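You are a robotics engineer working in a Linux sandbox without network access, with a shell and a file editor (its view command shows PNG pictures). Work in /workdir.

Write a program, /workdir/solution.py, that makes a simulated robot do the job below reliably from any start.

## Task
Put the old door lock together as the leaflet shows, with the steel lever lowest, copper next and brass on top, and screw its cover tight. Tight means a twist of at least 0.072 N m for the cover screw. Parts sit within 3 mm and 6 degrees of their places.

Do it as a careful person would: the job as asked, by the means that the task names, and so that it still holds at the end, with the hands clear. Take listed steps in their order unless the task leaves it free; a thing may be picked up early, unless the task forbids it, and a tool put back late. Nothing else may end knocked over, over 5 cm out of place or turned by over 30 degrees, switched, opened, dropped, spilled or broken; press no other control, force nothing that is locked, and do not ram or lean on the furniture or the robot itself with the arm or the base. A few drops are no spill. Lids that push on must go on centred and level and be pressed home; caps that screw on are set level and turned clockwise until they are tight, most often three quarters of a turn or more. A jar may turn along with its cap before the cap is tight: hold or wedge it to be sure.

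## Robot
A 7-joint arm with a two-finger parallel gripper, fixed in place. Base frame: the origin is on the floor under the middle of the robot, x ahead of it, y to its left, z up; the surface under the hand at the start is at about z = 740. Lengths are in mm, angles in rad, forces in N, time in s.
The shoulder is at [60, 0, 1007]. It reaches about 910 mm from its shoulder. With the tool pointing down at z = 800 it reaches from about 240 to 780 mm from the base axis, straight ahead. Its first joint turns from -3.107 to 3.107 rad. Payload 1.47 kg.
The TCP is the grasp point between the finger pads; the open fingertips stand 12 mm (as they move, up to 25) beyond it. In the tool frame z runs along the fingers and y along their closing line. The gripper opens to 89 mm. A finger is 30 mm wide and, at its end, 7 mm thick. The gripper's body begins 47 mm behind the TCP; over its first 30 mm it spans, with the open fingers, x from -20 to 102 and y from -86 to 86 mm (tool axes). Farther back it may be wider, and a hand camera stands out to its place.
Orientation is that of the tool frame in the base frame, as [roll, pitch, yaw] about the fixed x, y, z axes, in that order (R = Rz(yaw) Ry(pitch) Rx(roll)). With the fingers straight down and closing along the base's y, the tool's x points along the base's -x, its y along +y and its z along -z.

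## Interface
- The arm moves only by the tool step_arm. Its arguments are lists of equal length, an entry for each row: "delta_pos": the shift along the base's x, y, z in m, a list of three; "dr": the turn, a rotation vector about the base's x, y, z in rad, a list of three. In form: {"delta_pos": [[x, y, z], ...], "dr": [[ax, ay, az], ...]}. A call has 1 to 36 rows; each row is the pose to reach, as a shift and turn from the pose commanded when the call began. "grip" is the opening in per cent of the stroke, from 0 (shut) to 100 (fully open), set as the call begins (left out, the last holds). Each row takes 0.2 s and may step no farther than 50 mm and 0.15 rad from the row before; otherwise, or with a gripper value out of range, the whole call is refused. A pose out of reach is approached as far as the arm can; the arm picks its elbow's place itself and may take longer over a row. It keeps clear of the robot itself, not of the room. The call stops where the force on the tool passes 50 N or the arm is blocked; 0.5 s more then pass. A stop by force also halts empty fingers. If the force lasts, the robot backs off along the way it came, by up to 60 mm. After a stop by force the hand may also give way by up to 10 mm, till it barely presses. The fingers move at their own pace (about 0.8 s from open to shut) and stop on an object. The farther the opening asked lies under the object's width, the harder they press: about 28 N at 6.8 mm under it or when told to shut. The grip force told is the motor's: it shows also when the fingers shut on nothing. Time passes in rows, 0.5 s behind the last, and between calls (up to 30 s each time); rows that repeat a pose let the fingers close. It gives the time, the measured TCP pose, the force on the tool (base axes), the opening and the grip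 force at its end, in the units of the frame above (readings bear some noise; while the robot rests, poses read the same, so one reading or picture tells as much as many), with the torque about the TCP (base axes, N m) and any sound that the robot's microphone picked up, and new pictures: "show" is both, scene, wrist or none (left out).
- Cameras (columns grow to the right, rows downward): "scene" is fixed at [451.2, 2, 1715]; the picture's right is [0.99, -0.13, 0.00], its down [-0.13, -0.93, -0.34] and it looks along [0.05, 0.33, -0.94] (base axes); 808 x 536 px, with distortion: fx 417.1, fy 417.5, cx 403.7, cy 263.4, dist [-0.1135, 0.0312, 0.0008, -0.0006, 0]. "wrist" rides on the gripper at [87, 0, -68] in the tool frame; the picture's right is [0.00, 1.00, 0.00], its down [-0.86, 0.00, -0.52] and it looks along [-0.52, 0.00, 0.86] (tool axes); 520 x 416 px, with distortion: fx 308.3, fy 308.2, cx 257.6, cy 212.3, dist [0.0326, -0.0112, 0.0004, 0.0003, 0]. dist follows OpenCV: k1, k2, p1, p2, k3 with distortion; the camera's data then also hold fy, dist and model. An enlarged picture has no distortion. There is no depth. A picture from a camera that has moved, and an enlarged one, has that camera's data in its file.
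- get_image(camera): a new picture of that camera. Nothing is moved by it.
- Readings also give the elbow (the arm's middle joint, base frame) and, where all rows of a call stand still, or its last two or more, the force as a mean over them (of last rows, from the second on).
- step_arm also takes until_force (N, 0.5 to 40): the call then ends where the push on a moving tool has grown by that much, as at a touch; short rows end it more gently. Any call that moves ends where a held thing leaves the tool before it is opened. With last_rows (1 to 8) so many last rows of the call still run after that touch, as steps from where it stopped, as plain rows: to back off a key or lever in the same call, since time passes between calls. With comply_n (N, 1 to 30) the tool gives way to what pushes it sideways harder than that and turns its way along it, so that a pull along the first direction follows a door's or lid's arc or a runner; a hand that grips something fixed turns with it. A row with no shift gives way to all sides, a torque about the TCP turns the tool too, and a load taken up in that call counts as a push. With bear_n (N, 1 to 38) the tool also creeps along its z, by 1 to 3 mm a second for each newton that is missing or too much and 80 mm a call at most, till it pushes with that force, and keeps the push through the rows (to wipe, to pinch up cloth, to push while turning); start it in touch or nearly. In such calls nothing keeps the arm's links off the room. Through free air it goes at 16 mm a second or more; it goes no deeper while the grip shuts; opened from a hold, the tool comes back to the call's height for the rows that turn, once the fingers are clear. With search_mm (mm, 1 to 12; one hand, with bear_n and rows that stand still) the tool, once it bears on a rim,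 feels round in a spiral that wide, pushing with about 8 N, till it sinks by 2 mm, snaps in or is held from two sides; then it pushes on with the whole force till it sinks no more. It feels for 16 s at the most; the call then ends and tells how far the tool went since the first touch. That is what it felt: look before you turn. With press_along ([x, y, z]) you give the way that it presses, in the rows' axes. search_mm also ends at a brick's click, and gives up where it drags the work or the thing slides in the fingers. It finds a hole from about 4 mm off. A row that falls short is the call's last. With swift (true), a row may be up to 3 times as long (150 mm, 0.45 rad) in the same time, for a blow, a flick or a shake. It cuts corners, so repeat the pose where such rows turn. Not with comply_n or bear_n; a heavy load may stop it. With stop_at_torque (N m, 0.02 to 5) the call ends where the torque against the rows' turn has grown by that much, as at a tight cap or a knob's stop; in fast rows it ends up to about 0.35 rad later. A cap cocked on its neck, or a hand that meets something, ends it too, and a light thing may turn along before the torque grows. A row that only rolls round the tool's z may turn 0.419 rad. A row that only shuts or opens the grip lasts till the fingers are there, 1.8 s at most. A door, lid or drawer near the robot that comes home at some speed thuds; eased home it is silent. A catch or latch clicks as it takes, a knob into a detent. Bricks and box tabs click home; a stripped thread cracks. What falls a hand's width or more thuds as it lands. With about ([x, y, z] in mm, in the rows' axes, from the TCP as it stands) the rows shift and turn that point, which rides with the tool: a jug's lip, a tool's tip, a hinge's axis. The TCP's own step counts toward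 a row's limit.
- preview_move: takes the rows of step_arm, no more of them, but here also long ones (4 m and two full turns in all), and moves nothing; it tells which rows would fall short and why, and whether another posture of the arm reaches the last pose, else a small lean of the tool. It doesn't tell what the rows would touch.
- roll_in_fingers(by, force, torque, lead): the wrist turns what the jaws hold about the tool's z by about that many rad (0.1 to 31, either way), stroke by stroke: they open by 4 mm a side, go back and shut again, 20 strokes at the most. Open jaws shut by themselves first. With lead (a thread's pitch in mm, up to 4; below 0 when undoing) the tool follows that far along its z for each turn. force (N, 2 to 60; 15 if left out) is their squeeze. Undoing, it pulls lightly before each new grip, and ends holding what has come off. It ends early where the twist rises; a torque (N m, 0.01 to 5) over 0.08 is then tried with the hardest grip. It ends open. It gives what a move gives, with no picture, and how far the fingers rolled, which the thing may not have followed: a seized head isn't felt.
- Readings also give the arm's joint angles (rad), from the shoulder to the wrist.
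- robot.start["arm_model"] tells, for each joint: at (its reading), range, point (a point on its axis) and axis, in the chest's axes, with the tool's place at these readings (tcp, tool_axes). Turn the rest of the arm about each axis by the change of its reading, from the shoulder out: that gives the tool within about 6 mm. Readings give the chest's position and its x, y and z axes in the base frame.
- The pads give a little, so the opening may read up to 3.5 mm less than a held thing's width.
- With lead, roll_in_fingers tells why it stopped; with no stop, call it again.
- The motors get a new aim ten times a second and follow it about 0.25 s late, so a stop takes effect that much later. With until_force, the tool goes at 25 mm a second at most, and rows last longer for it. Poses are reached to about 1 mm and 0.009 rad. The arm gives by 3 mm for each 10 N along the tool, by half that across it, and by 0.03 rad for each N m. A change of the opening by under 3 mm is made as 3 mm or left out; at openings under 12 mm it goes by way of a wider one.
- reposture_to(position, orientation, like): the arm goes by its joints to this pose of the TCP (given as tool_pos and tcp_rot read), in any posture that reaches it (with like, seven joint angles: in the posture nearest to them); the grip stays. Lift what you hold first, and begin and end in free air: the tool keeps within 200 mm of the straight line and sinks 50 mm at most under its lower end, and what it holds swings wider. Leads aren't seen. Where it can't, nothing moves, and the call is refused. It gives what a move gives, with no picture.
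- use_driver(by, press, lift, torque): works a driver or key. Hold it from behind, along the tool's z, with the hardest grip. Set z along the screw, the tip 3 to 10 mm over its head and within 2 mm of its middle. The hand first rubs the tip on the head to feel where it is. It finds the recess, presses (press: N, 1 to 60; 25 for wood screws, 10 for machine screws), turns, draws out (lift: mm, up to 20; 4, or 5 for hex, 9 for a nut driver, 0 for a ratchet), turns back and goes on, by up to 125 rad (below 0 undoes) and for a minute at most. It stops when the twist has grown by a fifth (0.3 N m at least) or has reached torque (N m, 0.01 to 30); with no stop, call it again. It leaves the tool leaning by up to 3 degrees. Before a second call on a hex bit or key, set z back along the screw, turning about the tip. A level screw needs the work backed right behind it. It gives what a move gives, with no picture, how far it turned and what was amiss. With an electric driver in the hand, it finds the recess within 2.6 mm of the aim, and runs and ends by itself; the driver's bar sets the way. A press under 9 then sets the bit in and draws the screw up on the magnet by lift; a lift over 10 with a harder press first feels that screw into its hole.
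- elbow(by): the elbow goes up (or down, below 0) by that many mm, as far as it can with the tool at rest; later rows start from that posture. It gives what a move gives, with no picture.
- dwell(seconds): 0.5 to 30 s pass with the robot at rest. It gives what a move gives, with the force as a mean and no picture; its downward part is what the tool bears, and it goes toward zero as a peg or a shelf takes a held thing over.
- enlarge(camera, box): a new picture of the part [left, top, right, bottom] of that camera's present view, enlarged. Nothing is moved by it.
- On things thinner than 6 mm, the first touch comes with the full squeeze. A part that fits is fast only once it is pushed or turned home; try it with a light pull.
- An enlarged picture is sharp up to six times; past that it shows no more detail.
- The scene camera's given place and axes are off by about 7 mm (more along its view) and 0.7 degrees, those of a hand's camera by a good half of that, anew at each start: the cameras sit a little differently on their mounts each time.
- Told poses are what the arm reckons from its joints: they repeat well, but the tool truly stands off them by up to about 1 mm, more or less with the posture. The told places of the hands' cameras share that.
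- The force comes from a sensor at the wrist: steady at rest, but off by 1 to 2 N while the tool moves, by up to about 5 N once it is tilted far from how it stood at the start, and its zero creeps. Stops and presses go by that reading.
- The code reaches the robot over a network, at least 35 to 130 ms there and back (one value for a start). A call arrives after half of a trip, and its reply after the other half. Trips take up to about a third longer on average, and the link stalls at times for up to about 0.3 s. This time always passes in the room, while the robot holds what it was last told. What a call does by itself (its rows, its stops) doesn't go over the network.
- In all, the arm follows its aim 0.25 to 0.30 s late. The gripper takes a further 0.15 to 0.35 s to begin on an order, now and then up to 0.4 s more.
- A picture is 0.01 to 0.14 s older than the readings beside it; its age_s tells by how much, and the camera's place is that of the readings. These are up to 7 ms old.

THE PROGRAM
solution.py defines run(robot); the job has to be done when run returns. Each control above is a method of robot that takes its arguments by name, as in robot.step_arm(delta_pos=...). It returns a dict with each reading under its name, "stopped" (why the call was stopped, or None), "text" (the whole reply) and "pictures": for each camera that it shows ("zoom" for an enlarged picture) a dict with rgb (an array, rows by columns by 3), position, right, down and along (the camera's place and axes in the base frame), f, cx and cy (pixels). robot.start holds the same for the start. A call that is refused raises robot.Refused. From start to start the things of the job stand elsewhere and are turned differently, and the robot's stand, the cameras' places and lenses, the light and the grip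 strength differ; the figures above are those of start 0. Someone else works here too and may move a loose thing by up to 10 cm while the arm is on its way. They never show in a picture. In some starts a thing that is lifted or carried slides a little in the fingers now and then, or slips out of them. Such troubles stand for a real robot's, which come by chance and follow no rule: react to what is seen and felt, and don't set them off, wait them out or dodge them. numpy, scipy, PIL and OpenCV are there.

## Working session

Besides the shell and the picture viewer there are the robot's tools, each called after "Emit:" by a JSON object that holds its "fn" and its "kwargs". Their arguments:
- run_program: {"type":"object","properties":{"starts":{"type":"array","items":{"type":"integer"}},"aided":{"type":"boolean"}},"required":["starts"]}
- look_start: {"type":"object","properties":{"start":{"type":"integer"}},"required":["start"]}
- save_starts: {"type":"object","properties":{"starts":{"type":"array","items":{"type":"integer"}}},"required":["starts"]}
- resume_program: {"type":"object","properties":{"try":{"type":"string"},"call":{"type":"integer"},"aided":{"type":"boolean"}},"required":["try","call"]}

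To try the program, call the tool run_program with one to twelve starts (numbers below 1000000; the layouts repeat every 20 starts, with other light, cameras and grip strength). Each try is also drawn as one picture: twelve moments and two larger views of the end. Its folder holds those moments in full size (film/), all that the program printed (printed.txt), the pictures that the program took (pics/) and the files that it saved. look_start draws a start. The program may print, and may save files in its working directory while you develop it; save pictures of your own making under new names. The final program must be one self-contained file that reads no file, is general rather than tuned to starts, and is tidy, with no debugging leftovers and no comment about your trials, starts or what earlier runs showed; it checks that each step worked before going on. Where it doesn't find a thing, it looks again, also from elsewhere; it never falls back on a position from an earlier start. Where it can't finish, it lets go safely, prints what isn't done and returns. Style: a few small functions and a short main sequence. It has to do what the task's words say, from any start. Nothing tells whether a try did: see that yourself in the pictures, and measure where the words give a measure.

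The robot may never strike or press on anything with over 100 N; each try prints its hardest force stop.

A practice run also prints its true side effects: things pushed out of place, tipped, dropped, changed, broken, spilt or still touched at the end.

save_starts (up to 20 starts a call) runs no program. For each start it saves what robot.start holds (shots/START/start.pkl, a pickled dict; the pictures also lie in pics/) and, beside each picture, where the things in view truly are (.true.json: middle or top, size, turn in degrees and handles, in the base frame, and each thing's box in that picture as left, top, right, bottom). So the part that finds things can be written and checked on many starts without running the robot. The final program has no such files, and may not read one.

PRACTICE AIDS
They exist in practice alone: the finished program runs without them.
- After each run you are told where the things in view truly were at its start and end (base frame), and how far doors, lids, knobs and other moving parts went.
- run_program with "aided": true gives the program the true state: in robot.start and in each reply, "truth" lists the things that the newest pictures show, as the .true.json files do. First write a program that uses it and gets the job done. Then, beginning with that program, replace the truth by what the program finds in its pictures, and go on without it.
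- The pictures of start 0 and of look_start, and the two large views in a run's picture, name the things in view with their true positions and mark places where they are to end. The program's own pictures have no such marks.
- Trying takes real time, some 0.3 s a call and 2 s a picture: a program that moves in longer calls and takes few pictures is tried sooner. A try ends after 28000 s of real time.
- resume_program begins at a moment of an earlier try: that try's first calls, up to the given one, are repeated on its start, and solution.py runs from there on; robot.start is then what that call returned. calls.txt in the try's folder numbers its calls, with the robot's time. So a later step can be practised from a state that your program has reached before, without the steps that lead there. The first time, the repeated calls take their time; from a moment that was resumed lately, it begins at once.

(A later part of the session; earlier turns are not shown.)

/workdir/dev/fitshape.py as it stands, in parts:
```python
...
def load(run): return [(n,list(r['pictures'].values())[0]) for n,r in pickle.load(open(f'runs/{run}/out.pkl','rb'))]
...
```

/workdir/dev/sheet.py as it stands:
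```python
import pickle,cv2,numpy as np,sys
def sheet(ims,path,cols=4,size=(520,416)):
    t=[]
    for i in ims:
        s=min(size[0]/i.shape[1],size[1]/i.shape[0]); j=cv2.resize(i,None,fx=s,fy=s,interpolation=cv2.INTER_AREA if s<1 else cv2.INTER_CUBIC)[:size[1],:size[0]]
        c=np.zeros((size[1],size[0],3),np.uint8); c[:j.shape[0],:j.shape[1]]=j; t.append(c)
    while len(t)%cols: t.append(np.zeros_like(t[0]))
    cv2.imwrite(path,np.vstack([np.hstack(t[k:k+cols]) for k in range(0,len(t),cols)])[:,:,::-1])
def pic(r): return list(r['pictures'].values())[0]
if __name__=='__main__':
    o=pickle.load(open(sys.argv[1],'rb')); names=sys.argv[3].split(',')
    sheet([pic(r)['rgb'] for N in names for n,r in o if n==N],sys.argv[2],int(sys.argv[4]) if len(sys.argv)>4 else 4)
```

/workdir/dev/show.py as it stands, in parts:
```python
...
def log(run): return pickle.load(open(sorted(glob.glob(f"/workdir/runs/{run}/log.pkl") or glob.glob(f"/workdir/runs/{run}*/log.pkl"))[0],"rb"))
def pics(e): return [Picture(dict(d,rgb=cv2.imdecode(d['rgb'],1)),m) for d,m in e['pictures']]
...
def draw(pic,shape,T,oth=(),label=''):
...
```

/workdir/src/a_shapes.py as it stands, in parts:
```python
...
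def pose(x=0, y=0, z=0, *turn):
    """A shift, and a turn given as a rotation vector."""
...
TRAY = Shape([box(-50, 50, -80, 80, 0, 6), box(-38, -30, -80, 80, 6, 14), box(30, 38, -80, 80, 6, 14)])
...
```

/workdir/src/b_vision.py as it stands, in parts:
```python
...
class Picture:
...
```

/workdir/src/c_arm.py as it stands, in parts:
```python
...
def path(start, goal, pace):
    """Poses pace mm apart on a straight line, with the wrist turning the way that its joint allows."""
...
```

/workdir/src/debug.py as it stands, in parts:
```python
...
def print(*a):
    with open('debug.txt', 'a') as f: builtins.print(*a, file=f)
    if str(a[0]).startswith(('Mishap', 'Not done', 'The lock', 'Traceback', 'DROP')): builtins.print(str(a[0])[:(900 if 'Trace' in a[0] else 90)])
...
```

```bash
cd /workdir; ls runs/022_start4; wc -l runs/022_start4/debug.txt; grep -n "lay latch\|Mishap" runs/022_start4/debug.txt | head -30; cat dev/t_plan.py
```

```text
calls.txt
debug.txt
film
film.png
log.pkl
pics
printed.txt
solution.py
3312 runs/022_start4/debug.txt
222:Mishap in spoiling the fingers did not shut on it
511:Mishap with the dead bolt: it was no longer where it had been seen
668:== lay latch bolt at [-240.  120.] -4 tilt 102 fall 0 lean 66 roll 72 rest [0. 0. 1.]
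791:== lay latch bolt at [-240.  100.] -64 tilt 91 fall 0 lean -27 roll -78 rest [ 0.03  1.   -0.02]
1144:Mishap with the latch bolt: it was not found
1712:Mishap with the latch bolt: it was no longer where it had been seen
2267:Mishap with the latch bolt: it was not found
2490:Mishap with the steel lever: it was no longer where it had been seen
"""offline: plans for things lying on their sides"""
import sys,pickle,glob,time
exec(''.join(open(f'/workdir/src/{f}.py').read() for f in ('a_shapes','b_vision','c_arm','d_job')))
np.set_printoptions(precision=2,suppress=True,linewidth=200)
class R: start=pickle.load(open('/workdir/shots/0/start.pkl','rb'))
def bench():
    b=Bench(R); b.table=740
    b.case.pose=pose(428,379,761)@spin(-45); C=b.case.pose@pose(0,0,-21)
    b.leaflet.pose=pose(657,431,740)@spin(-38); b.tray.pose=C@pose(-219.5,-76); b.rack.pose=pose(620.5,242,740)@spin(-45)
    true={'latch bolt':(450,659,0,-43),'dead bolt':(300,596,0,-42),'hub':(585,406,0,-23),'steel lever':(219,481,14,-45),'copper lever':(258,520,14,-45),'brass lever':(179,441,14,-45),'cover':(526,131,0,-48),'rose':(656,323,0,-17),'screwdriver':(319,300,0,-44)}
    for t in [b.driver,*b.parts]:
        if t.in_rack: t.pose=b.rack.pose@pose(*t.in_rack)
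        else: x,y,z,a=true[t.name]; t.pose=pose(x,y,740+z,0,0,a)@t.resting()[0]
        t.home=t.pose
    return b
def describe(b,t,hold):
    T=t.pose@hold.turn@hold.tool
    tip=apply(hold.tool,(0,0,fingertips(hold.width)))
    return f"{'WORK' if hold.works else 'pinch'} w{hold.width} play {hold.play} tip {tip.round()} pitch {np.degrees(np.arctan2(T[2,0],-T[2,2])):.0f} roll {wrist_roll(T):.0f}"
if __name__=='__main__':
    b=bench()
    for t in [b.driver,*b.parts]:
        t0=time.time(); print(t.name,'at home:',describe(b,t,b.plan(t)),'%.1fs'%(time.time()-t0))
    rng=np.random.default_rng(int(sys.argv[1]) if len(sys.argv)>1 else 0)
    for t in [b.driver,*b.parts]:
        if t.in_rack or t.name in('copper lever','steel lever'): continue
        for k,side in enumerate(t.resting()):
            home=t.home
            t.pose=b.case.pose@pose(-90,135,-21,0,0,rng.uniform(0,360))@side
            print(t.name,'side',k)
            for step in range(4):
                t0=time.time(); hold=b.plan(t); t1=time.time()
                if hold.works and (step or t is not b.driver): print('    ',describe(b,t,hold)); break
                b.load,b.held,b.hand.width=t,inv(hold.tool),hold.width
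                cost,loose,rest=t.release(hold.tool,hold.width); place=b.free_place(loose,rest); H=place@loose@hold.tool
                print('    ',describe(b,t,hold),'| cost %.0f tilt %.0f fall %.0f lean %.0f rest %.0f'%(cost,angle_between(loose[2,:3],UP),apply(loose,t.shape.hull)[:,2].min(),np.degrees(np.arctan2(H[2,0],-H[2,2])),angle_between(rest[2,:3],UP)),'at',(inv(b.case.pose)@place)[:2,3],round(bearing((inv(b.case.pose)@place)[:3,0])),'%.1fs %.1fs'%(t1-t0,time.time()-t1))
                t.pose=t.home=place@rest
            t.pose=t.home=home
```

```bash
cd /workdir; sed -n 785,900p runs/022_start4/debug.txt | cut -c1-190
```

```text
      [529] LATCH fit 0.68 at [-191.  143.   25.] moved [ 0.26  0.05 -0.24] [ 0.91  0.26 -0.05] 0.1s
      [530] LATCH fit 0.70 at [-191.  144.   24.] moved [ 0.12  0.45 -1.64] [-0.04  0.18 -0.04] 0.4s
      [531] LATCH fit 0.70 at [-191.  144.   24.] moved [ 0.    0.01 -0.03] [-0.    0.01  0.  ] 0.1s
      [532] LATCH fit 0.68 at [-191.  143.   25.] moved [ 0.01  0.02 -0.  ] [0.35 0.2  0.06] 0.2s
      [533] LATCH fit 0.68 at [-191.  143.   25.] moved [-0.   -0.    0.01] [ 0.04 -0.   -0.  ] 0.1s
   held [-0.17  0.25  0.19] [-0.07  0.91 -0.25] t 614.2 F [0.3, 0.4, -2.0] M [-0.08, -0.11, -0.04] w 5.9
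== lay latch bolt at [-240.  100.] -64 tilt 91 fall 0 lean -27 roll -78 rest [ 0.03  1.   -0.02]
   lowered 0.77 [-0.94 -1.02] t 626.0 F [0.1, -0.8, -0.4] M [0.11, 0.07, 0.01] w 5.9
== pick latch bolt 629.7
  over [-240.  100.] 220
    guess LATCH [(0.2, 86, 110), (0.17, 83, 99), (0.17, -32, -126), (0.16, 2, -2)]
    guess LATCH [(0.18, 80, 105), (0.16, 78, 94), (0.16, -26, -121), (0.15, -18, -118)]
    guess LATCH [(0.18, -26, -113), (0.16, 72, 88), (0.16, 75, 102), (0.16, 16, -142)]
    guess LATCH [(0.18, -24, -107), (0.16, 13, -131), (0.16, 18, -129), (0.15, 70, 94)]
    guess LATCH [(0.19, 13, -148), (0.18, -26, -123), (0.17, 80, 107), (0.16, 75, 86)]
    guess LATCH [(0.19, 13, -145), (0.16, 2, -2), (0.16, 78, 99), (0.15, 0, -137)]
    guess LATCH [(0.2, -5, -118), (0.19, -26, -123), (0.17, 10, -118), (0.16, 37, -113)]
    guess LATCH [(0.17, 13, -134), (0.15, -13, -102), (0.14, 99, 83), (0.14, 26, -83)]
    guess LATCH [(0.19, -24, -118), (0.15, -21, -121), (0.14, 18, -148), (0.14, 72, 102)]
    guess LATCH [(0.16, -24, -118), (0.16, 18, -148), (0.15, 61, -115), (0.14, 10, -142)]
    guess LATCH [(0.2, 53, -126), (0.18, 2, -2), (0.18, 86, 110), (0.18, -29, -123)]
    guess LATCH [(0.21, 26, -88), (0.2, 2, 75), (0.19, 0, -2), (0.19, -21, -123)]
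    guess LATCH [(0.2, 8, -88), (0.19, 64, 75), (0.18, 16, 75), (0.18, 86, 107)]
      [534] LATCH fit 0.24 at [-227.    2.  -13.] moved [-13.98  -9.46   1.21] [-1.53 -0.54  2.48] 0.2s
      [535] LATCH fit 0.21 at [-224.    3.  -10.] moved [-11.24  -8.61   4.26] [ 1.88  1.18 -1.48] 0.2s
      [536] LATCH fit 0.29 at [-213.    4.  -15.] moved [ 0.53 -6.87 -0.54] [ 3.94  0.39 -0.51] 0.2s
      [537] LATCH fit 0.27 at [-224.    6.  -12.] moved [-11.21  -5.14   3.02] [ 0.07 -0.11 -0.2 ] 0.2s
      [538] LATCH fit 0.26 at [-211.   12.   -9.] moved [2.42 0.53 1.83] [ 1.62  0.08 -0.42] 0.2s
      [539] LATCH fit 0.18 at [-219.   -0.   -8.] moved [ -5.73 -11.6    2.98] [ 0.49 -2.76 -0.52] 0.2s
      [540] LATCH fit 0.24 at [-213.   12.   -9.] moved [-0.2   0.58  2.35] [ 2.36 -0.21 -0.44] 0.2s
      [541] LATCH fit 0.24 at [-219.   10.  -14.] moved [-5.44 -1.29 -2.69] [-3.02  0.43  0.22] 0.2s
      [542] LATCH fit 0.26 at [-211.   12.   -9.] moved [-0.04  0.11  0.18] [ 0.31 -0.1  -0.12] 0.1s
    match latch bolt 0.26 [579. 176. 753.] [-1.   -0.01 -0.03]
      [543] LATCH fit 0.50 at [-239.  183.  -13.] moved [-1.43  7.17  1.16] [ 0.64 -0.07  0.73] 0.3s
      [544] LATCH fit 0.62 at [-241.  183.  -12.] moved [-3.36  7.67  2.19] [-0.59 -0.15  0.34] 0.2s
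      [545] LATCH fit 0.33 at [-236.  178.  -15.] moved [ 1.43  2.62 -0.17] [-0.17 -0.55 -1.39] 0.2s
      [546] LATCH fit 0.40 at [-233.  179.  -15.] moved [ 4.63  3.34 -0.65] [ 1.48  0.27 -0.11] 0.2s
      [547] LATCH fit 0.32 at [-235.  180.  -10.] moved [2.21 4.91 1.01] [-2.95 -0.85  0.8 ] 0.2s
      [548] LATCH fit 0.26 at [-245.  174.  -11.] moved [-8.01 -0.91  0.03] [1.97 0.58 0.49] 0.2s
      [549] LATCH fit 0.28 at [-235.  175.  -11.] moved [ 2.47 -0.8   0.09] [-2.28 -0.27  0.1 ] 0.2s
      [550] LATCH fit 0.29 at [-234.  180.   -9.] moved [3.26 5.05 1.75] [ 4.35 -1.36 -0.17] 0.2s
      [551] LATCH fit 0.32 at [-235.  175.  -11.] moved [0.02 0.46 0.3 ] [-1.35  0.67 -0.25] 0.1s
    match latch bolt 0.24 [742. 202. 751.] [-1.   -0.   -0.06]
      [552] LATCH fit 0.27 at [-230.    1.  -13.] moved [ 1.82 -9.68  1.46] [ 1.31  1.09 -1.52] 0.2s
      [553] LATCH fit 0.32 at [-227.    2.  -14.] moved [ 4.84 -8.91  0.49] [ 0.96 -0.61 -0.04] 0.2s
      [554] LATCH fit 0.30 at [-231.    5.  -14.] moved [ 0.92 -6.15  0.65] [0.05 1.74 0.41] 0.2s
      [555] LATCH fit 0.29 at [-226.    4.  -15.] moved [ 6.39 -6.69 -0.05] [ 3.2  -0.62 -0.22] 0.2s
      [556] LATCH fit 0.28 at [-230.    9.  -13.] moved [ 1.67 -1.74 -1.86] [3.31 0.21 0.15] 0.2s
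      [557] LATCH fit 0.26 at [-227.   12.   -8.] moved [5.05 0.98 3.24] [ 1.02  0.14 -0.89] 0.2s
      [558] LATCH fit 0.20 at [-230.    1.  -10.] moved [ 1.76 -9.88  0.94] [-0.13  6.29 -0.77] 0.2s
      [559] LATCH fit 0.26 at [-230.   11.   -9.] moved [2.32 0.03 1.66] [ 0.23 -0.13  0.63] 0.2s
      [560] LATCH fit 0.30 at [-230.    9.  -13.] moved [ 0.02 -0.05 -0.08] [ 0.76 -0.08 -0.1 ] 0.1s
    match latch bolt 0.3 [576. 196. 749.] [ 1.    0.01 -0.07]
      [561] LATCH fit 0.29 at [-245.  -20.   13.] moved [0.23 2.72 4.62] [ 0.95 -0.17 -0.68] 0.3s
      [562] LATCH fit 0.39 at [-245.  -27.   12.] moved [ 0.66 -4.61  3.27] [-0.72 -0.53 -3.4 ] 0.2s
      [563] LATCH fit 0.31 at [-245.  -30.    6.] moved [ 0.65 -8.25 -1.77] [1.25 1.25 3.28] 0.2s
      [564] LATCH fit 0.39 at [-245.  -24.   10.] moved [ 0.59 -2.06  2.3 ] [-0.26 -0.1   3.53] 0.2s
      [565] LATCH fit 0.47 at [-254.  -19.    9.] moved [-9.24  4.81 -2.1 ] [ 0.81 -3.56  0.15] 0.2s
      [566] LATCH fit 0.39 at [-254.  -18.   13.] moved [-9.26  6.02  1.58] [-0.78 -3.27  0.08] 0.2s
      [567] LATCH fit 0.35 at [-254.  -18.   12.] moved [-9.04  6.28  0.9 ] [0.4  1.5  0.94] 0.2s
      [568] LATCH fit 0.35 at [-254.  -24.    8.] moved [-9.12  0.29 -3.21] [-0.9   3.94  0.17] 0.2s
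      [569] LATCH fit 0.48 at [-254.  -19.    9.] moved [-0.01  0.32 -0.4 ] [-0.05  0.01 -0.63] 0.1s
    match latch bolt 0.48 [548. 219. 771.] [-0.01  1.    0.02]
      [570] LATCH fit 0.23 at [-243.   95.  -12.] moved [-2.59 -2.54  2.52] [ 0.36 -0.49 -2.92] 0.2s
      [571] LATCH fit 0.18 at [-241.   92.  -14.] moved [-1.12 -5.57 -0.12] [-1.21  0.82 -0.77] 0.2s
      [572] LATCH fit 0.27 at [-239.  100.  -12.] moved [1.38 2.22 2.77] [-0.95 -0.4   1.88] 0.2s
      [573] LATCH fit 0.19 at [-244.  111.  -14.] moved [-4.05 13.67  0.96] [ 0.06 -0.65  2.76] 0.2s
      [574] LATCH fit 0.42 at [-241.   98.  -12.] moved [-0.97  0.39 -1.  ] [ 1.56 -2.2  -0.21] 0.2s
      [575] LATCH fit 0.22 at [-239.   93.  -11.] moved [ 1.19 -4.18  0.11] [ 1.48 -3.62  0.57] 0.2s
      [576] LATCH fit 0.28 at [-241.   98.   -9.] moved [-1.44  0.72  1.64] [1.29 2.38 0.8 ] 0.2s
      [577] LATCH fit 0.30 at [-239.  109.  -11.] moved [ 0.79 11.83 -0.09] [-0.8   2.52  0.46] 0.2s
      [578] LATCH fit 0.48 at [-241.   98.  -12.] moved [-0.05  0.01 -0.05] [ 0.01 -0.13 -0.24] 0.1s
    match latch bolt 0.48 [665. 207. 750.] [-0.47  0.88 -0.03]
      [579] LATCH fit 0.38 at [-257.  -24.  -10.] moved [ 4.22 -0.19  4.73] [ 1.58 -0.6   3.86] 0.2s
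      [580] LATCH fit 0.34 at [-258.  -27.  -13.] moved [ 3.75 -3.4   1.08] [-2.97  1.21  3.12] 0.2s
      [581] LATCH fit 0.43 at [-257.  -24.  -10.] moved [ 4.27 -0.25  4.9 ] [ 1.13 -0.72 -3.69] 0.2s
      [582] LATCH fit 0.42 at [-258.  -30.  -11.] moved [ 3.98 -5.84  3.49] [-1.41 -0.82 -2.76] 0.2s
      [583] LATCH fit 0.29 at [-261.  -23.  -12.] moved [ 0.45  0.45 -1.42] [ 2.21  0.93 -0.57] 0.2s
      [584] LATCH fit 0.35 at [-254.  -21.  -13.] moved [ 7.24  2.75 -2.36] [-1.08  2.41  1.6 ] 0.2s
      [585] LATCH fit 0.37 at [-255.  -31.  -11.] moved [ 6.98 -7.64  0.24] [ 1.12 -2.44 -1.13] 0.2s
      [586] LATCH fit 0.35 at [-248.  -28.  -13.] moved [13.2  -4.19 -1.57] [-1.75 -3.52 -1.18] 0.2s
      [587] LATCH fit 0.41 at [-257.  -24.  -10.] moved [0.01 0.19 0.45] [ 0.15 -0.04 -0.03] 0.1s
    match latch bolt 0.39 [543. 222. 752.] [-0.01  0.02 -1.  ]
  over [-210  130] 220
    guess LATCH [(0.26, 51, 78), (0.18, 43, 83), (0.18, 43, 48), (0.17, -29, -32)]
    guess LATCH [(0.24, 48, 75), (0.2, 51, 80), (0.18, 40, 78), (0.17, -26, -29)]
    guess LATCH [(0.22, 45, 72), (0.16, 37, 43), (0.15, 56, 72), (0.14, 45, 67)]
    guess LATCH [(0.18, 43, 70), (0.15, 35, 40), (0.14, 40, 59), (0.13, 37, 37)]
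    guess LATCH [(0.23, 48, 78), (0.16, 45, 59), (0.16, -29, -26), (0.16, 35, 45)]
    guess LATCH [(0.21, 48, 75), (0.17, -26, -29), (0.15, 45, 67), (0.15, 40, 48)]
    guess LATCH [(0.22, -29, -142), (0.2, 48, 78), (0.17, 43, 51), (0.16, -13, -145)]
    guess LATCH [(0.16, 45, 70), (0.15, 53, 70), (0.15, 70, 53), (0.14, 2, -99)]
    guess LATCH [(0.19, 43, 75), (0.15, 51, 72), (0.15, 29, 40), (0.14, -16, -102)]
    guess LATCH [(0.16, 43, 83), (0.15, -24, 37), (0.14, 43, 75), (0.14, 0, 40)]
    guess LATCH [(0.26, 51, 78), (0.21, -29, -32), (0.17, 43, 48), (0.17, 43, 80)]
    guess LATCH [(0.21, -29, -32), (0.2, 2, -115), (0.19, -29, 45), (0.19, 59, 72)]
    guess LATCH [(0.2, 53, 80), (0.2, -16, 45), (0.2, -5, 45), (0.19, 61, 88)]
      [588] LATCH fit 0.27 at [-236.  -17.    9.] moved [ 3.27 -0.09  0.58] [-0.26  0.19 -4.95] 0.2s
      [589] LATCH fit 0.24 at [-236.  -24.    9.] moved [ 3.07 -7.33  0.51] [-1.22  1.02 -2.21] 0.2s
      [590] LATCH fit 0.17 at [-235.  -17.    6.] moved [ 4.68 -1.03 -1.98] [-0.04 -0.1   4.45] 0.2s
      [591] LATCH fit 0.22 at [-236.  -15.    9.] moved [3.11 1.13 0.8 ] [-0.86  0.23  2.71] 0.2s
      [592] LATCH fit 0.23 at [-251.  -19.   12.] moved [-11.36  -0.23   1.1 ] [ 0.71 -8.63  1.32] 0.2s
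      [593] LATCH fit 0.21 at [-244.  -24.   15.] moved [-4.36 -5.75  3.56] [ 1.83 -0.45  0.37] 0.2s
      [594] LATCH fit 0.21 at [-242.  -24.   15.] moved [-2.97 -5.61  3.54] [3.23 9.57 0.31] 0.2s
      [595] LATCH fit 0.25 at [-250.  -23.   16.] moved [-10.85  -4.82   4.79] [ 0.53  7.54 -0.39] 0.2s
      [596] LATCH fit 0.28 at [-235.  -16.    9.] moved [1.25 0.07 0.04] [-0.31  0.04 -1.98] 0.1s
    match latch bolt 0.28 [550. 200. 771.] [-0.56 -0.05  0.83]
      [597] LATCH fit 0.27 at [-244.   96.  -13.] moved [-4.68 -2.06  1.07] [ 1.1  -1.42 -3.1 ] 0.2s
      [598] LATCH fit 0.18 at [-234.   93.  -14.] moved [ 5.56 -4.52 -0.12] [ 2.33 -0.52 -1.04] 0.2s
      [599] LATCH fit 0.21 at [-239.   99.  -14.] moved [1.05 1.18 1.33] [-0.25 -0.53 -1.21] 0.2s
      [600] LATCH fit 0.21 at [-240.  104.  -13.] moved [-0.77  6.7   2.13] [ 7.63 -0.23  3.1 ] 0.2s
      [601] LATCH fit 0.49 at [-240.   99.   -7.] moved [0.11 1.39 4.3 ] [-0.95 -3.27 -0.72] 0.2s
      [602] LATCH fit 0.29 at [-240.  109.  -13.] moved [-0.05 11.46 -1.72] [ 7.41 -2.71 -1.32] 0.2s
      [603] LATCH fit 0.27 at [-229.  107.  -13.] moved [10.28  8.92 -2.47] [-1.09  3.04 -0.86] 0.3s
      [604] LATCH fit 0.26 at [-240.   96.  -12.] moved [-0.79 -1.23 -0.61] [0.17 2.23 0.29] 0.3s
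      [605] LATCH fit 0.50 at [-239.   99.   -6.] moved [0.03 0.08 0.38] [-0.03 -0.06 -0.37] 0.1s
```

```bash
cd /workdir; python3 dev/show.py 022_start4 "578,605,544,569" 2
```

```text
(no output)
```

View /workdir/pics/a.png

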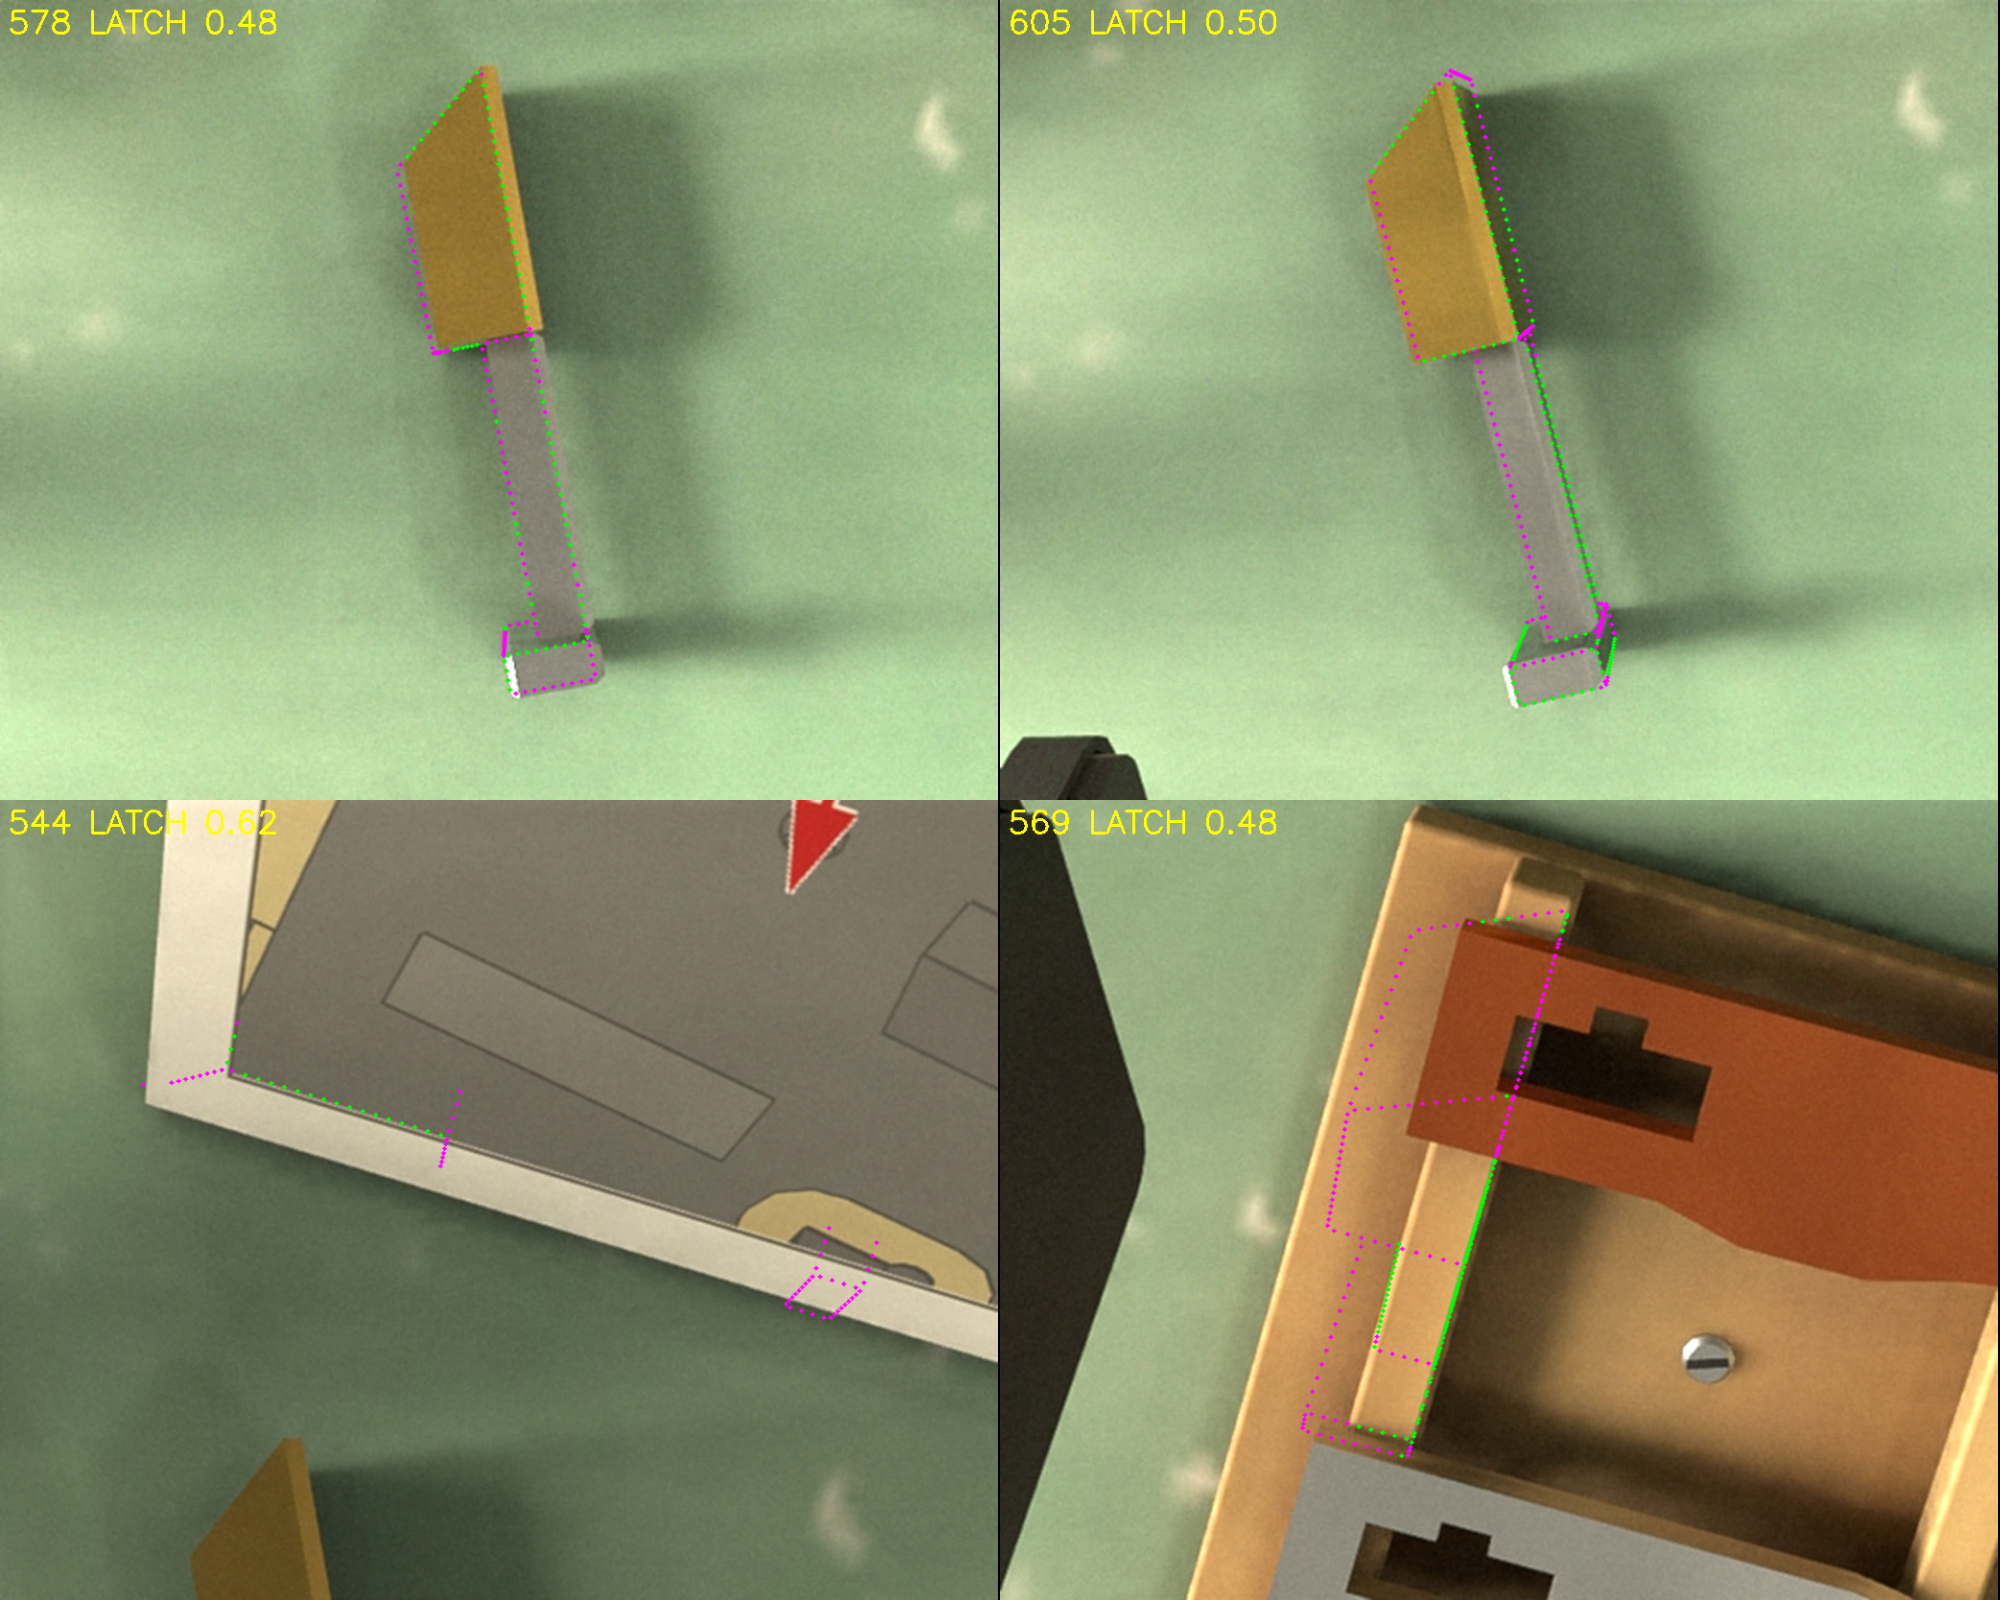

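```bash
cd /workdir; cat dev/fitshape.py; cat dev/refit.py | head -60; grep -n "TRAY" runs/022_start4/debug.txt | head -20; grep -n "TRAY" runs/022_start0/debug.txt | head -20; python3 -c "
import json,glob
for s in (0,4):
  for f in sorted(glob.glob(f'/workdir/shots/{s}/pics/*scene*.true.json')):
    for v in json.load(open(f)): print(v) if 'tray' in v['name'] or 'latch' in v['name'] or 'dead' in v['name'] else 0
"
```

```text
import pickle,sys
from models0 import *
from sheet import sheet
np.set_printoptions(precision=2,suppress=True,linewidth=200)
def load(run): return [(n,list(r['pictures'].values())[0]) for n,r in pickle.load(open(f'runs/{run}/out.pkl','rb'))]
def draw(pic,shape,i,T,w=None,gain=1.3):
    im=cv2.resize(np.clip(pic.rgb*gain,0,255).astype(np.uint8),None,fx=2,fy=2,interpolation=cv2.INTER_CUBIC)
    uv=pic.project(apply(T,shape.points[i]))
    for k,u in enumerate(uv):
        c=(255,0,255) if w is None else ((0,255,0) if w[k]>.3 else (255,0,0))
        cv2.circle(im,(int(round((u[0]*2+.5)*4)),int(round((u[1]*2+.5)*4))),4,c,-1,cv2.LINE_AA,2)
    return im
def fitshape(items,pics,mount,free_mount=False,reaches=(2,2,1,1,.6,.6,.4,.3,.3,.25),fixed=(),psig=2.,out=None,vsig=.25):
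    """items: list of dict(make,p,T,views,dof,others)"""
    names=[[k for k in it['p'] if k not in fixed] if it['make'](it['p']) else 0 for it in items]
    p0=[dict(it['p']) for it in items]
    nv=len(pics); base=6+6*nv; idx=[]; n=base
    for nm in names: idx.append(n); n+=6+len(nm)
    x=np.zeros(n); sig=np.r_[[3,3,3,.3,.3,.3] if free_mount else [1e-4]*6,np.tile([vsig]*3+[.03]*3,nv)]
    for it,nm in zip(items,names): sig=np.r_[sig,it.get('dof',[3,3,1e-3,1e-3,1e-3,2]),[psig]*len(nm)]
    def Tco(x,k,v): return inv(pics[v].told@mount@pose(x[:3],x[3:6])@pose(x[6+6*v:9+6*v],x[9+6*v:12+6*v]))@items[k]['T']@pose(x[idx[k]:idx[k]+3],x[idx[k]+3:idx[k]+6])
    def shp(x,k,like=None):
        p=P(p0[k]); 
        for j,nm in enumerate(names[k]): p[nm]+=x[idx[k]+6+j]
        return Shape(*items[k]['make'](p),like=like,spacing=1.),p
    for reach in reaches:
        H=np.diag(1/sig**2); g=-x/sig**2; ims=[]; st=[]
        for k,it in enumerate(items):
            S,p=shp(x,k); dP=[]
            for j in range(len(names[k])):
                y=x.copy(); y[idx[k]+6+j]+=.01; dP.append((shp(y,k,S)[0].points-S.points)/.01)
            for v in it['views']:
                pic=pics[v]; T=Tco(x,k,v); i=S.outline(inv(T)[:3,3],it.get('others',())); i=i[pic.inside(pic.project(apply(T,S.points[i])))]
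                if len(i)<3: continue
                tgt,nn,sc,ln=match(pic,S,i,T,reach)
                r=lambda T,Pt:((pic.project(apply(T,Pt))-tgt)*nn).sum(1)
                r0=r(T,S.points[i]); cols=list(range(6))+list(range(6+6*v,12+6*v))+list(range(idx[k],idx[k]+6)); J=[]
                for c in cols:
                    y=x.copy(); y[c]+=.01; J.append((r(Tco(y,k,v),S.points[i])-r0)/.01)
                for j,d in enumerate(dP): J.append((r(T,S.points[i]+d[i]*.01)-r0)/.01); cols.append(idx[k]+6+j)
                J=np.array(J).T; w=sc*ln/max(reach,.3)**2
                H[np.ix_(cols,cols)]+=J.T@(J*w[:,None]); g[cols]-=J.T@(w*r0)
                st.append((k,v,round((sc*ln).sum()/ln.sum(),2),round(np.sqrt((w*r0**2).sum()/w.sum()),3)))
                if reach==reaches[-1]: ims.append(draw(pic,S,i,T,sc))
        x+=np.linalg.solve(H,g)
    sd=np.sqrt(np.diag(np.linalg.inv(H)))
    print('mount',x[:6]); print([(k,v,float(a),float(b)) for k,v,a,b in st])
    for k,it in enumerate(items):
        p=shp(x,k)[1]; it['p'].update(p); it['T']=it['T']@pose(x[idx[k]:idx[k]+3],x[idx[k]+3:idx[k]+6])
        print(it['make'].__name__,it['T'][:3,3],Rotation.from_matrix(it['T'][:3,:3]).as_euler('xyz',degrees=True))
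        print('  ',', '.join(f"{nm}={p[nm]:.2f}"+('?' if sd[idx[k]+6+j]>.3 else '') for j,nm in enumerate(names[k])))
    if out: sheet(ims,out,2,(1040,834))
    return mount@pose(x[:3],x[3:6]),x[6:base].reshape(-1,6),ims
MOUNT0=pose([8.497,2.449,-1.884],np.degrees([-1.61e-3,-.766e-3,3.862e-3]))
def at(x,y,z,yaw): return pose([x,y,z],[0,0,yaw])
if __name__=='__main__':
    D=[(n,d) for n,d in load('004_start0')[:-6] if n!='hand']; D+=[(n,d) for n,d in load('003_start0') if not n.startswith('leaf')]
    D=[(n,d) for n,d in D if not n.endswith('_w')]
    pics=[Picture(d) for n,d in D]; of=lambda *N:[i for i,(n,d) in enumerate(D) if n in N]
    B=at(0,0,740,-45)
    I=dict(case=dict(make=case,p=P(),T=B@at(34.3,570.1,0,0),views=of('case','case_d')),cover=dict(make=cover,p=P(),T=at(525.5,131.5,740,-48),views=of('cover')))
    m,v,ims=fitshape([I['case'],I['cover']],pics,MOUNT0,True,reaches=(1,1,.6,.6,.4,.3,.3,.25),psig=1)
    print(m[:3,3],v[I['case']['views']])
    sheet([ims[i] for i in (1,3,8,12,13,18)],'../pics/a.png',3,(690,554))
    pickle.dump((m,I),open('fit1.pkl','wb'))
"""refit.py RUN n,n : run logged fits again with the present code"""
import sys
sys.path.insert(0,'/workdir/dev')
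from show import *
L=log(sys.argv[1]); ims=[]
for n in eval('['+sys.argv[2]+']'):
    e=L[n]; sh=globals()[e['shape']]; P=pics(e)
    R,fit=locate(P,sh,e['T'],e['sigma'],others(e),e['frame'])
    print(n,e['shape'],round(e['fit'],2),'->',round(fit,2),apply(inv(e['T'])@R,sh.middle)-sh.middle,turn_of(inv(e['T'])@R),'old',turn_of(inv(e['T'])@e['R']))
    ims.append(draw(P[0],sh,R,others(e),f'{n} {fit:.2f}'))
cols=4; w=500
sheet(ims,'/workdir/pics/a.png',cols,(w,w*4//5))
56:    guess TRAY [(0.12, 70, 74), (0.12, 15, 11), (0.11, 15, 11), (0.1, 66, 74)]
110:    guess TRAY [(0.15, -11, -3), (0.15, -11, 0), (0.12, -11, -31), (0.12, -11, 39)]
170:    guess TRAY [(0.1, 86, 54), (0.1, 23, 43), (0.1, 27, -39), (0.09, 19, 43)]
184:    guess TRAY [(0.1, 11, 15), (0.09, 11, 15), (0.08, 15, -39), (0.08, 98, -35)]
188:    guess TRAY [(0.13, -31, -94), (0.13, -31, -94), (0.1, 23, -98), (0.09, -66, -90)]
200:    guess TRAY [(0.12, 35, 70), (0.11, 31, 70), (0.11, -15, 98), (0.11, -19, 66)]
56:    guess TRAY [(0.13, -23, -82), (0.13, 15, -82), (0.13, 19, -82), (0.12, -19, -82)]
128:    guess TRAY [(0.14, -11, -3), (0.12, -11, -3), (0.12, -11, 39), (0.12, -11, -39)]
172:    guess TRAY [(0.14, 58, 27), (0.14, 3, -35), (0.13, -11, -35), (0.13, -133, 66)]
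198:    guess TRAY [(0.14, 50, 70), (0.13, 15, 74), (0.13, 0, 74), (0.12, 0, 74)]
207:    guess TRAY [(0.16, -35, -90), (0.15, -31, -90), (0.13, 23, -94), (0.11, 50, -94)]
219:    guess TRAY [(0.14, -27, 66), (0.14, -11, 66), (0.14, 23, 70), (0.13, -7, 66)]Traceback (most recent call last):
  File "<string>", line 5, in <module>
    for v in json.load(open(f)): print(v) if 'tray' in v['name'] or 'latch' in v['name'] or 'dead' in v['name'] else 0
                                                       ~^^^^^^^^
TypeError: string indices must be integers, not 'str'
```

```bash
cd /workdir; python3 - <<'E'
import json,glob
for s in (0,4):
  for f in sorted(glob.glob(f'/workdir/shots/{s}/pics/*scene*.true.json')):
    d=json.load(open(f)); 
    d=d['things'] if isinstance(d,dict) and 'things' in d else d
    print(type(d), list(d)[:3] if isinstance(d,dict) else '')
    for v in (d.values() if isinstance(d,dict) else d):
        if isinstance(v,dict) and any(k in v.get('name','') for k in ('tray','latch','dead','case','hub')): print(v)
E
grep -n "calibrated" runs/022_start*/debug.txt; ls runs/022_start4/pics | head -40 | tr '\n' ' '; cat dev/t_search.py | head -40
```

```text
<class 'list'> 
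{'name': 'latch bolt', 'centre': [450.0, 659.0, 747.0], 'size': [84.0, 22.0, 14.0], 'yaw': -43.0, 'tilt': 0, 'foot_top_z': [740.0, 755.0], 'box': [355, 149, 385, 169]}
{'name': 'dead bolt', 'centre': [300.0, 596.0, 748.0], 'size': [131.0, 26.0, 15.0], 'yaw': -42.0, 'tilt': 0, 'foot_top_z': [740.0, 755.0], 'box': [294, 168, 338, 202]}
{'name': 'spindle hub', 'centre': [585.0, 406.0, 750.0], 'size': [22.0, 39.0, 19.0], 'yaw': -23.0, 'tilt': 0, 'foot_top_z': [740.0, 759.0], 'box': [431, 227, 440, 243]}
<class 'list'> 
{'name': 'latch bolt', 'centre': [693.0, 211.0, 747.0], 'size': [84.0, 22.0, 14.0], 'yaw': -93.0, 'tilt': 0, 'foot_top_z': [740.0, 755.0], 'box': [249, 248, 270, 260]}
{'name': 'dead bolt', 'centre': [636.0, 192.0, 748.0], 'size': [131.0, 26.0, 15.0], 'yaw': -82.0, 'tilt': 0, 'foot_top_z': [740.0, 755.0], 'box': [247, 273, 278, 291]}
{'name': 'spindle hub', 'centre': [698.0, -226.0, 750.0], 'size': [22.0, 39.0, 19.0], 'yaw': -57.0, 'tilt': 0, 'foot_top_z': [740.0, 759.0], 'box': [459, 213, 474, 228]}
runs/022_start0/debug.txt:33:calibrated [427.37 378.61 761.42] -45.03 [ 7.51  4.48 -4.91] [ 0.27  0.15 -0.05]
runs/022_start4/debug.txt:33:calibrated [569.39 -34.72 761.81] -89.39 [-1.74 -2.77 -1.45] [-0.21 -0.04 -0.04]
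000_scene.json 000_scene.png 000_wrist.json 000_wrist.png 003_zoom.json 003_zoom.png 004_zoom.json 004_zoom.png 008_zoom.json 008_zoom.png 011_zoom.json 011_zoom.png 014_zoom.json 014_zoom.png 018_zoom.json 018_zoom.png 031_zoom.json 031_zoom.png 034_zoom.json 034_zoom.png 035_zoom.json 035_zoom.png 036_zoom.json 036_zoom.png 037_zoom.json 037_zoom.png 038_zoom.json 038_zoom.png 040_zoom.json 040_zoom.png 042_zoom.json 042_zoom.png 043_zoom.json 043_zoom.png 044_zoom.json 044_zoom.png 046_zoom.json 046_zoom.png 048_zoom.json 048_zoom.png import sys,time,pickle,json
sys.path.insert(0,'/workdir/dev')
exec(open('/workdir/src/a_shapes.py').read()+open('/workdir/src/b_vision.py').read())
from sheet import sheet
np.set_printoptions(precision=2,suppress=True,linewidth=200)
def draw(pic,shape,T,others=(),gain=1.3):
    im=cv2.resize(np.clip(pic.rgb*gain,0,255).astype(np.uint8),None,fx=2,fy=2,interpolation=cv2.INTER_CUBIC)
    i=pic.outline(shape,T,others)
    for u in pic.project(apply(inv(pic.camera)@T,shape.points[i])): cv2.circle(im,(int(round((u[0]*2+.5)*4)),int(round((u[1]*2+.5)*4))),3,(255,0,255),-1,cv2.LINE_AA,2)
    return im
ims=[]
for s in range(20):
    d=pickle.load(open(f'/workdir/shots/{s}/start.pkl','rb'))['pictures']['wrist']
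    p=Picture(d,np.eye(4)); ray=p.camera[:3,:3]@[0,-.15,1]; c=p.camera[:3,3]+ray*(740-p.camera[2,3])/ray[2]
    t=time.time(); T0=pose(*c)
    g,step=guesses(p,CASE,T0,T0,np.array([120,120,1e-3,1e-3,1e-3,1e3]),(),4)
    t1=time.time()
    T=T0@pose(*g[0][1]); T,f=locate([p],CASE,T,[4,4,4,0,0,2])
    print(s,[(round(float(a),2),np.round(x[5])) for a,x in g],T[:3,3],turn_of(T)[2].round(1),round(f,2),round(t1-t,1),round(time.time()-t1,1))
    ims.append(draw(p,CASE,T))
sheet(ims,'/workdir/pics/a.png',5,(416,333))
```

```bash
cd /workdir; cat > dev/t_tray.py <<'E'
import sys,json
sys.path.insert(0,'/workdir/dev')
from show import *
def told(run,k,mount):
    d=json.load(open(f'/workdir/runs/{run}/pics/{k:03d}_zoom.json')); d['rgb']=cv2.imread(f'/workdir/runs/{run}/pics/{k:03d}_zoom.png')[:,:,::-1].copy()
    return Picture(d,mount)
if __name__=='__main__':
    ims=[]
    for run,case,ks in ('022_start4',pose(569.39,-34.72,761.81,0,0,-89.39),(40,42)),('022_start0',pose(427.37,378.61,761.42,0,0,-45.03),()):
        L=log(run); m=L[100]['pictures'][0][1]
        for k in ks:
            p=told(run,k,m); print(p.camera[:3,3]); T=case@pose(-219.5,-76,-21)
            ims.append(draw(p,TRAY,T,(),str(k)))
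    L=log('022_start4')
    for n in (569,587): ims.append(draw(pics(L[n])[0],TRAY,T,(),str(n)))
    sheet(ims,'/workdir/pics/a.png',2,(1000,800))
E
cat runs/022_start4/pics/040_zoom.json; python3 dev/t_tray.py
```

```text
{"position": [697.2, 176.8, 1039.9], "right": [0.2466, -0.9691, -0.001], "down": [-0.9609, -0.2446, 0.13], "along": [-0.1262, -0.031, -0.9915], "f": 947.8, "cx": 348.7, "cy": 145.1, "age_s": 0.033}[ 699.61  179.21 1040.98]
[ 699.61  179.21 1041.08]
```

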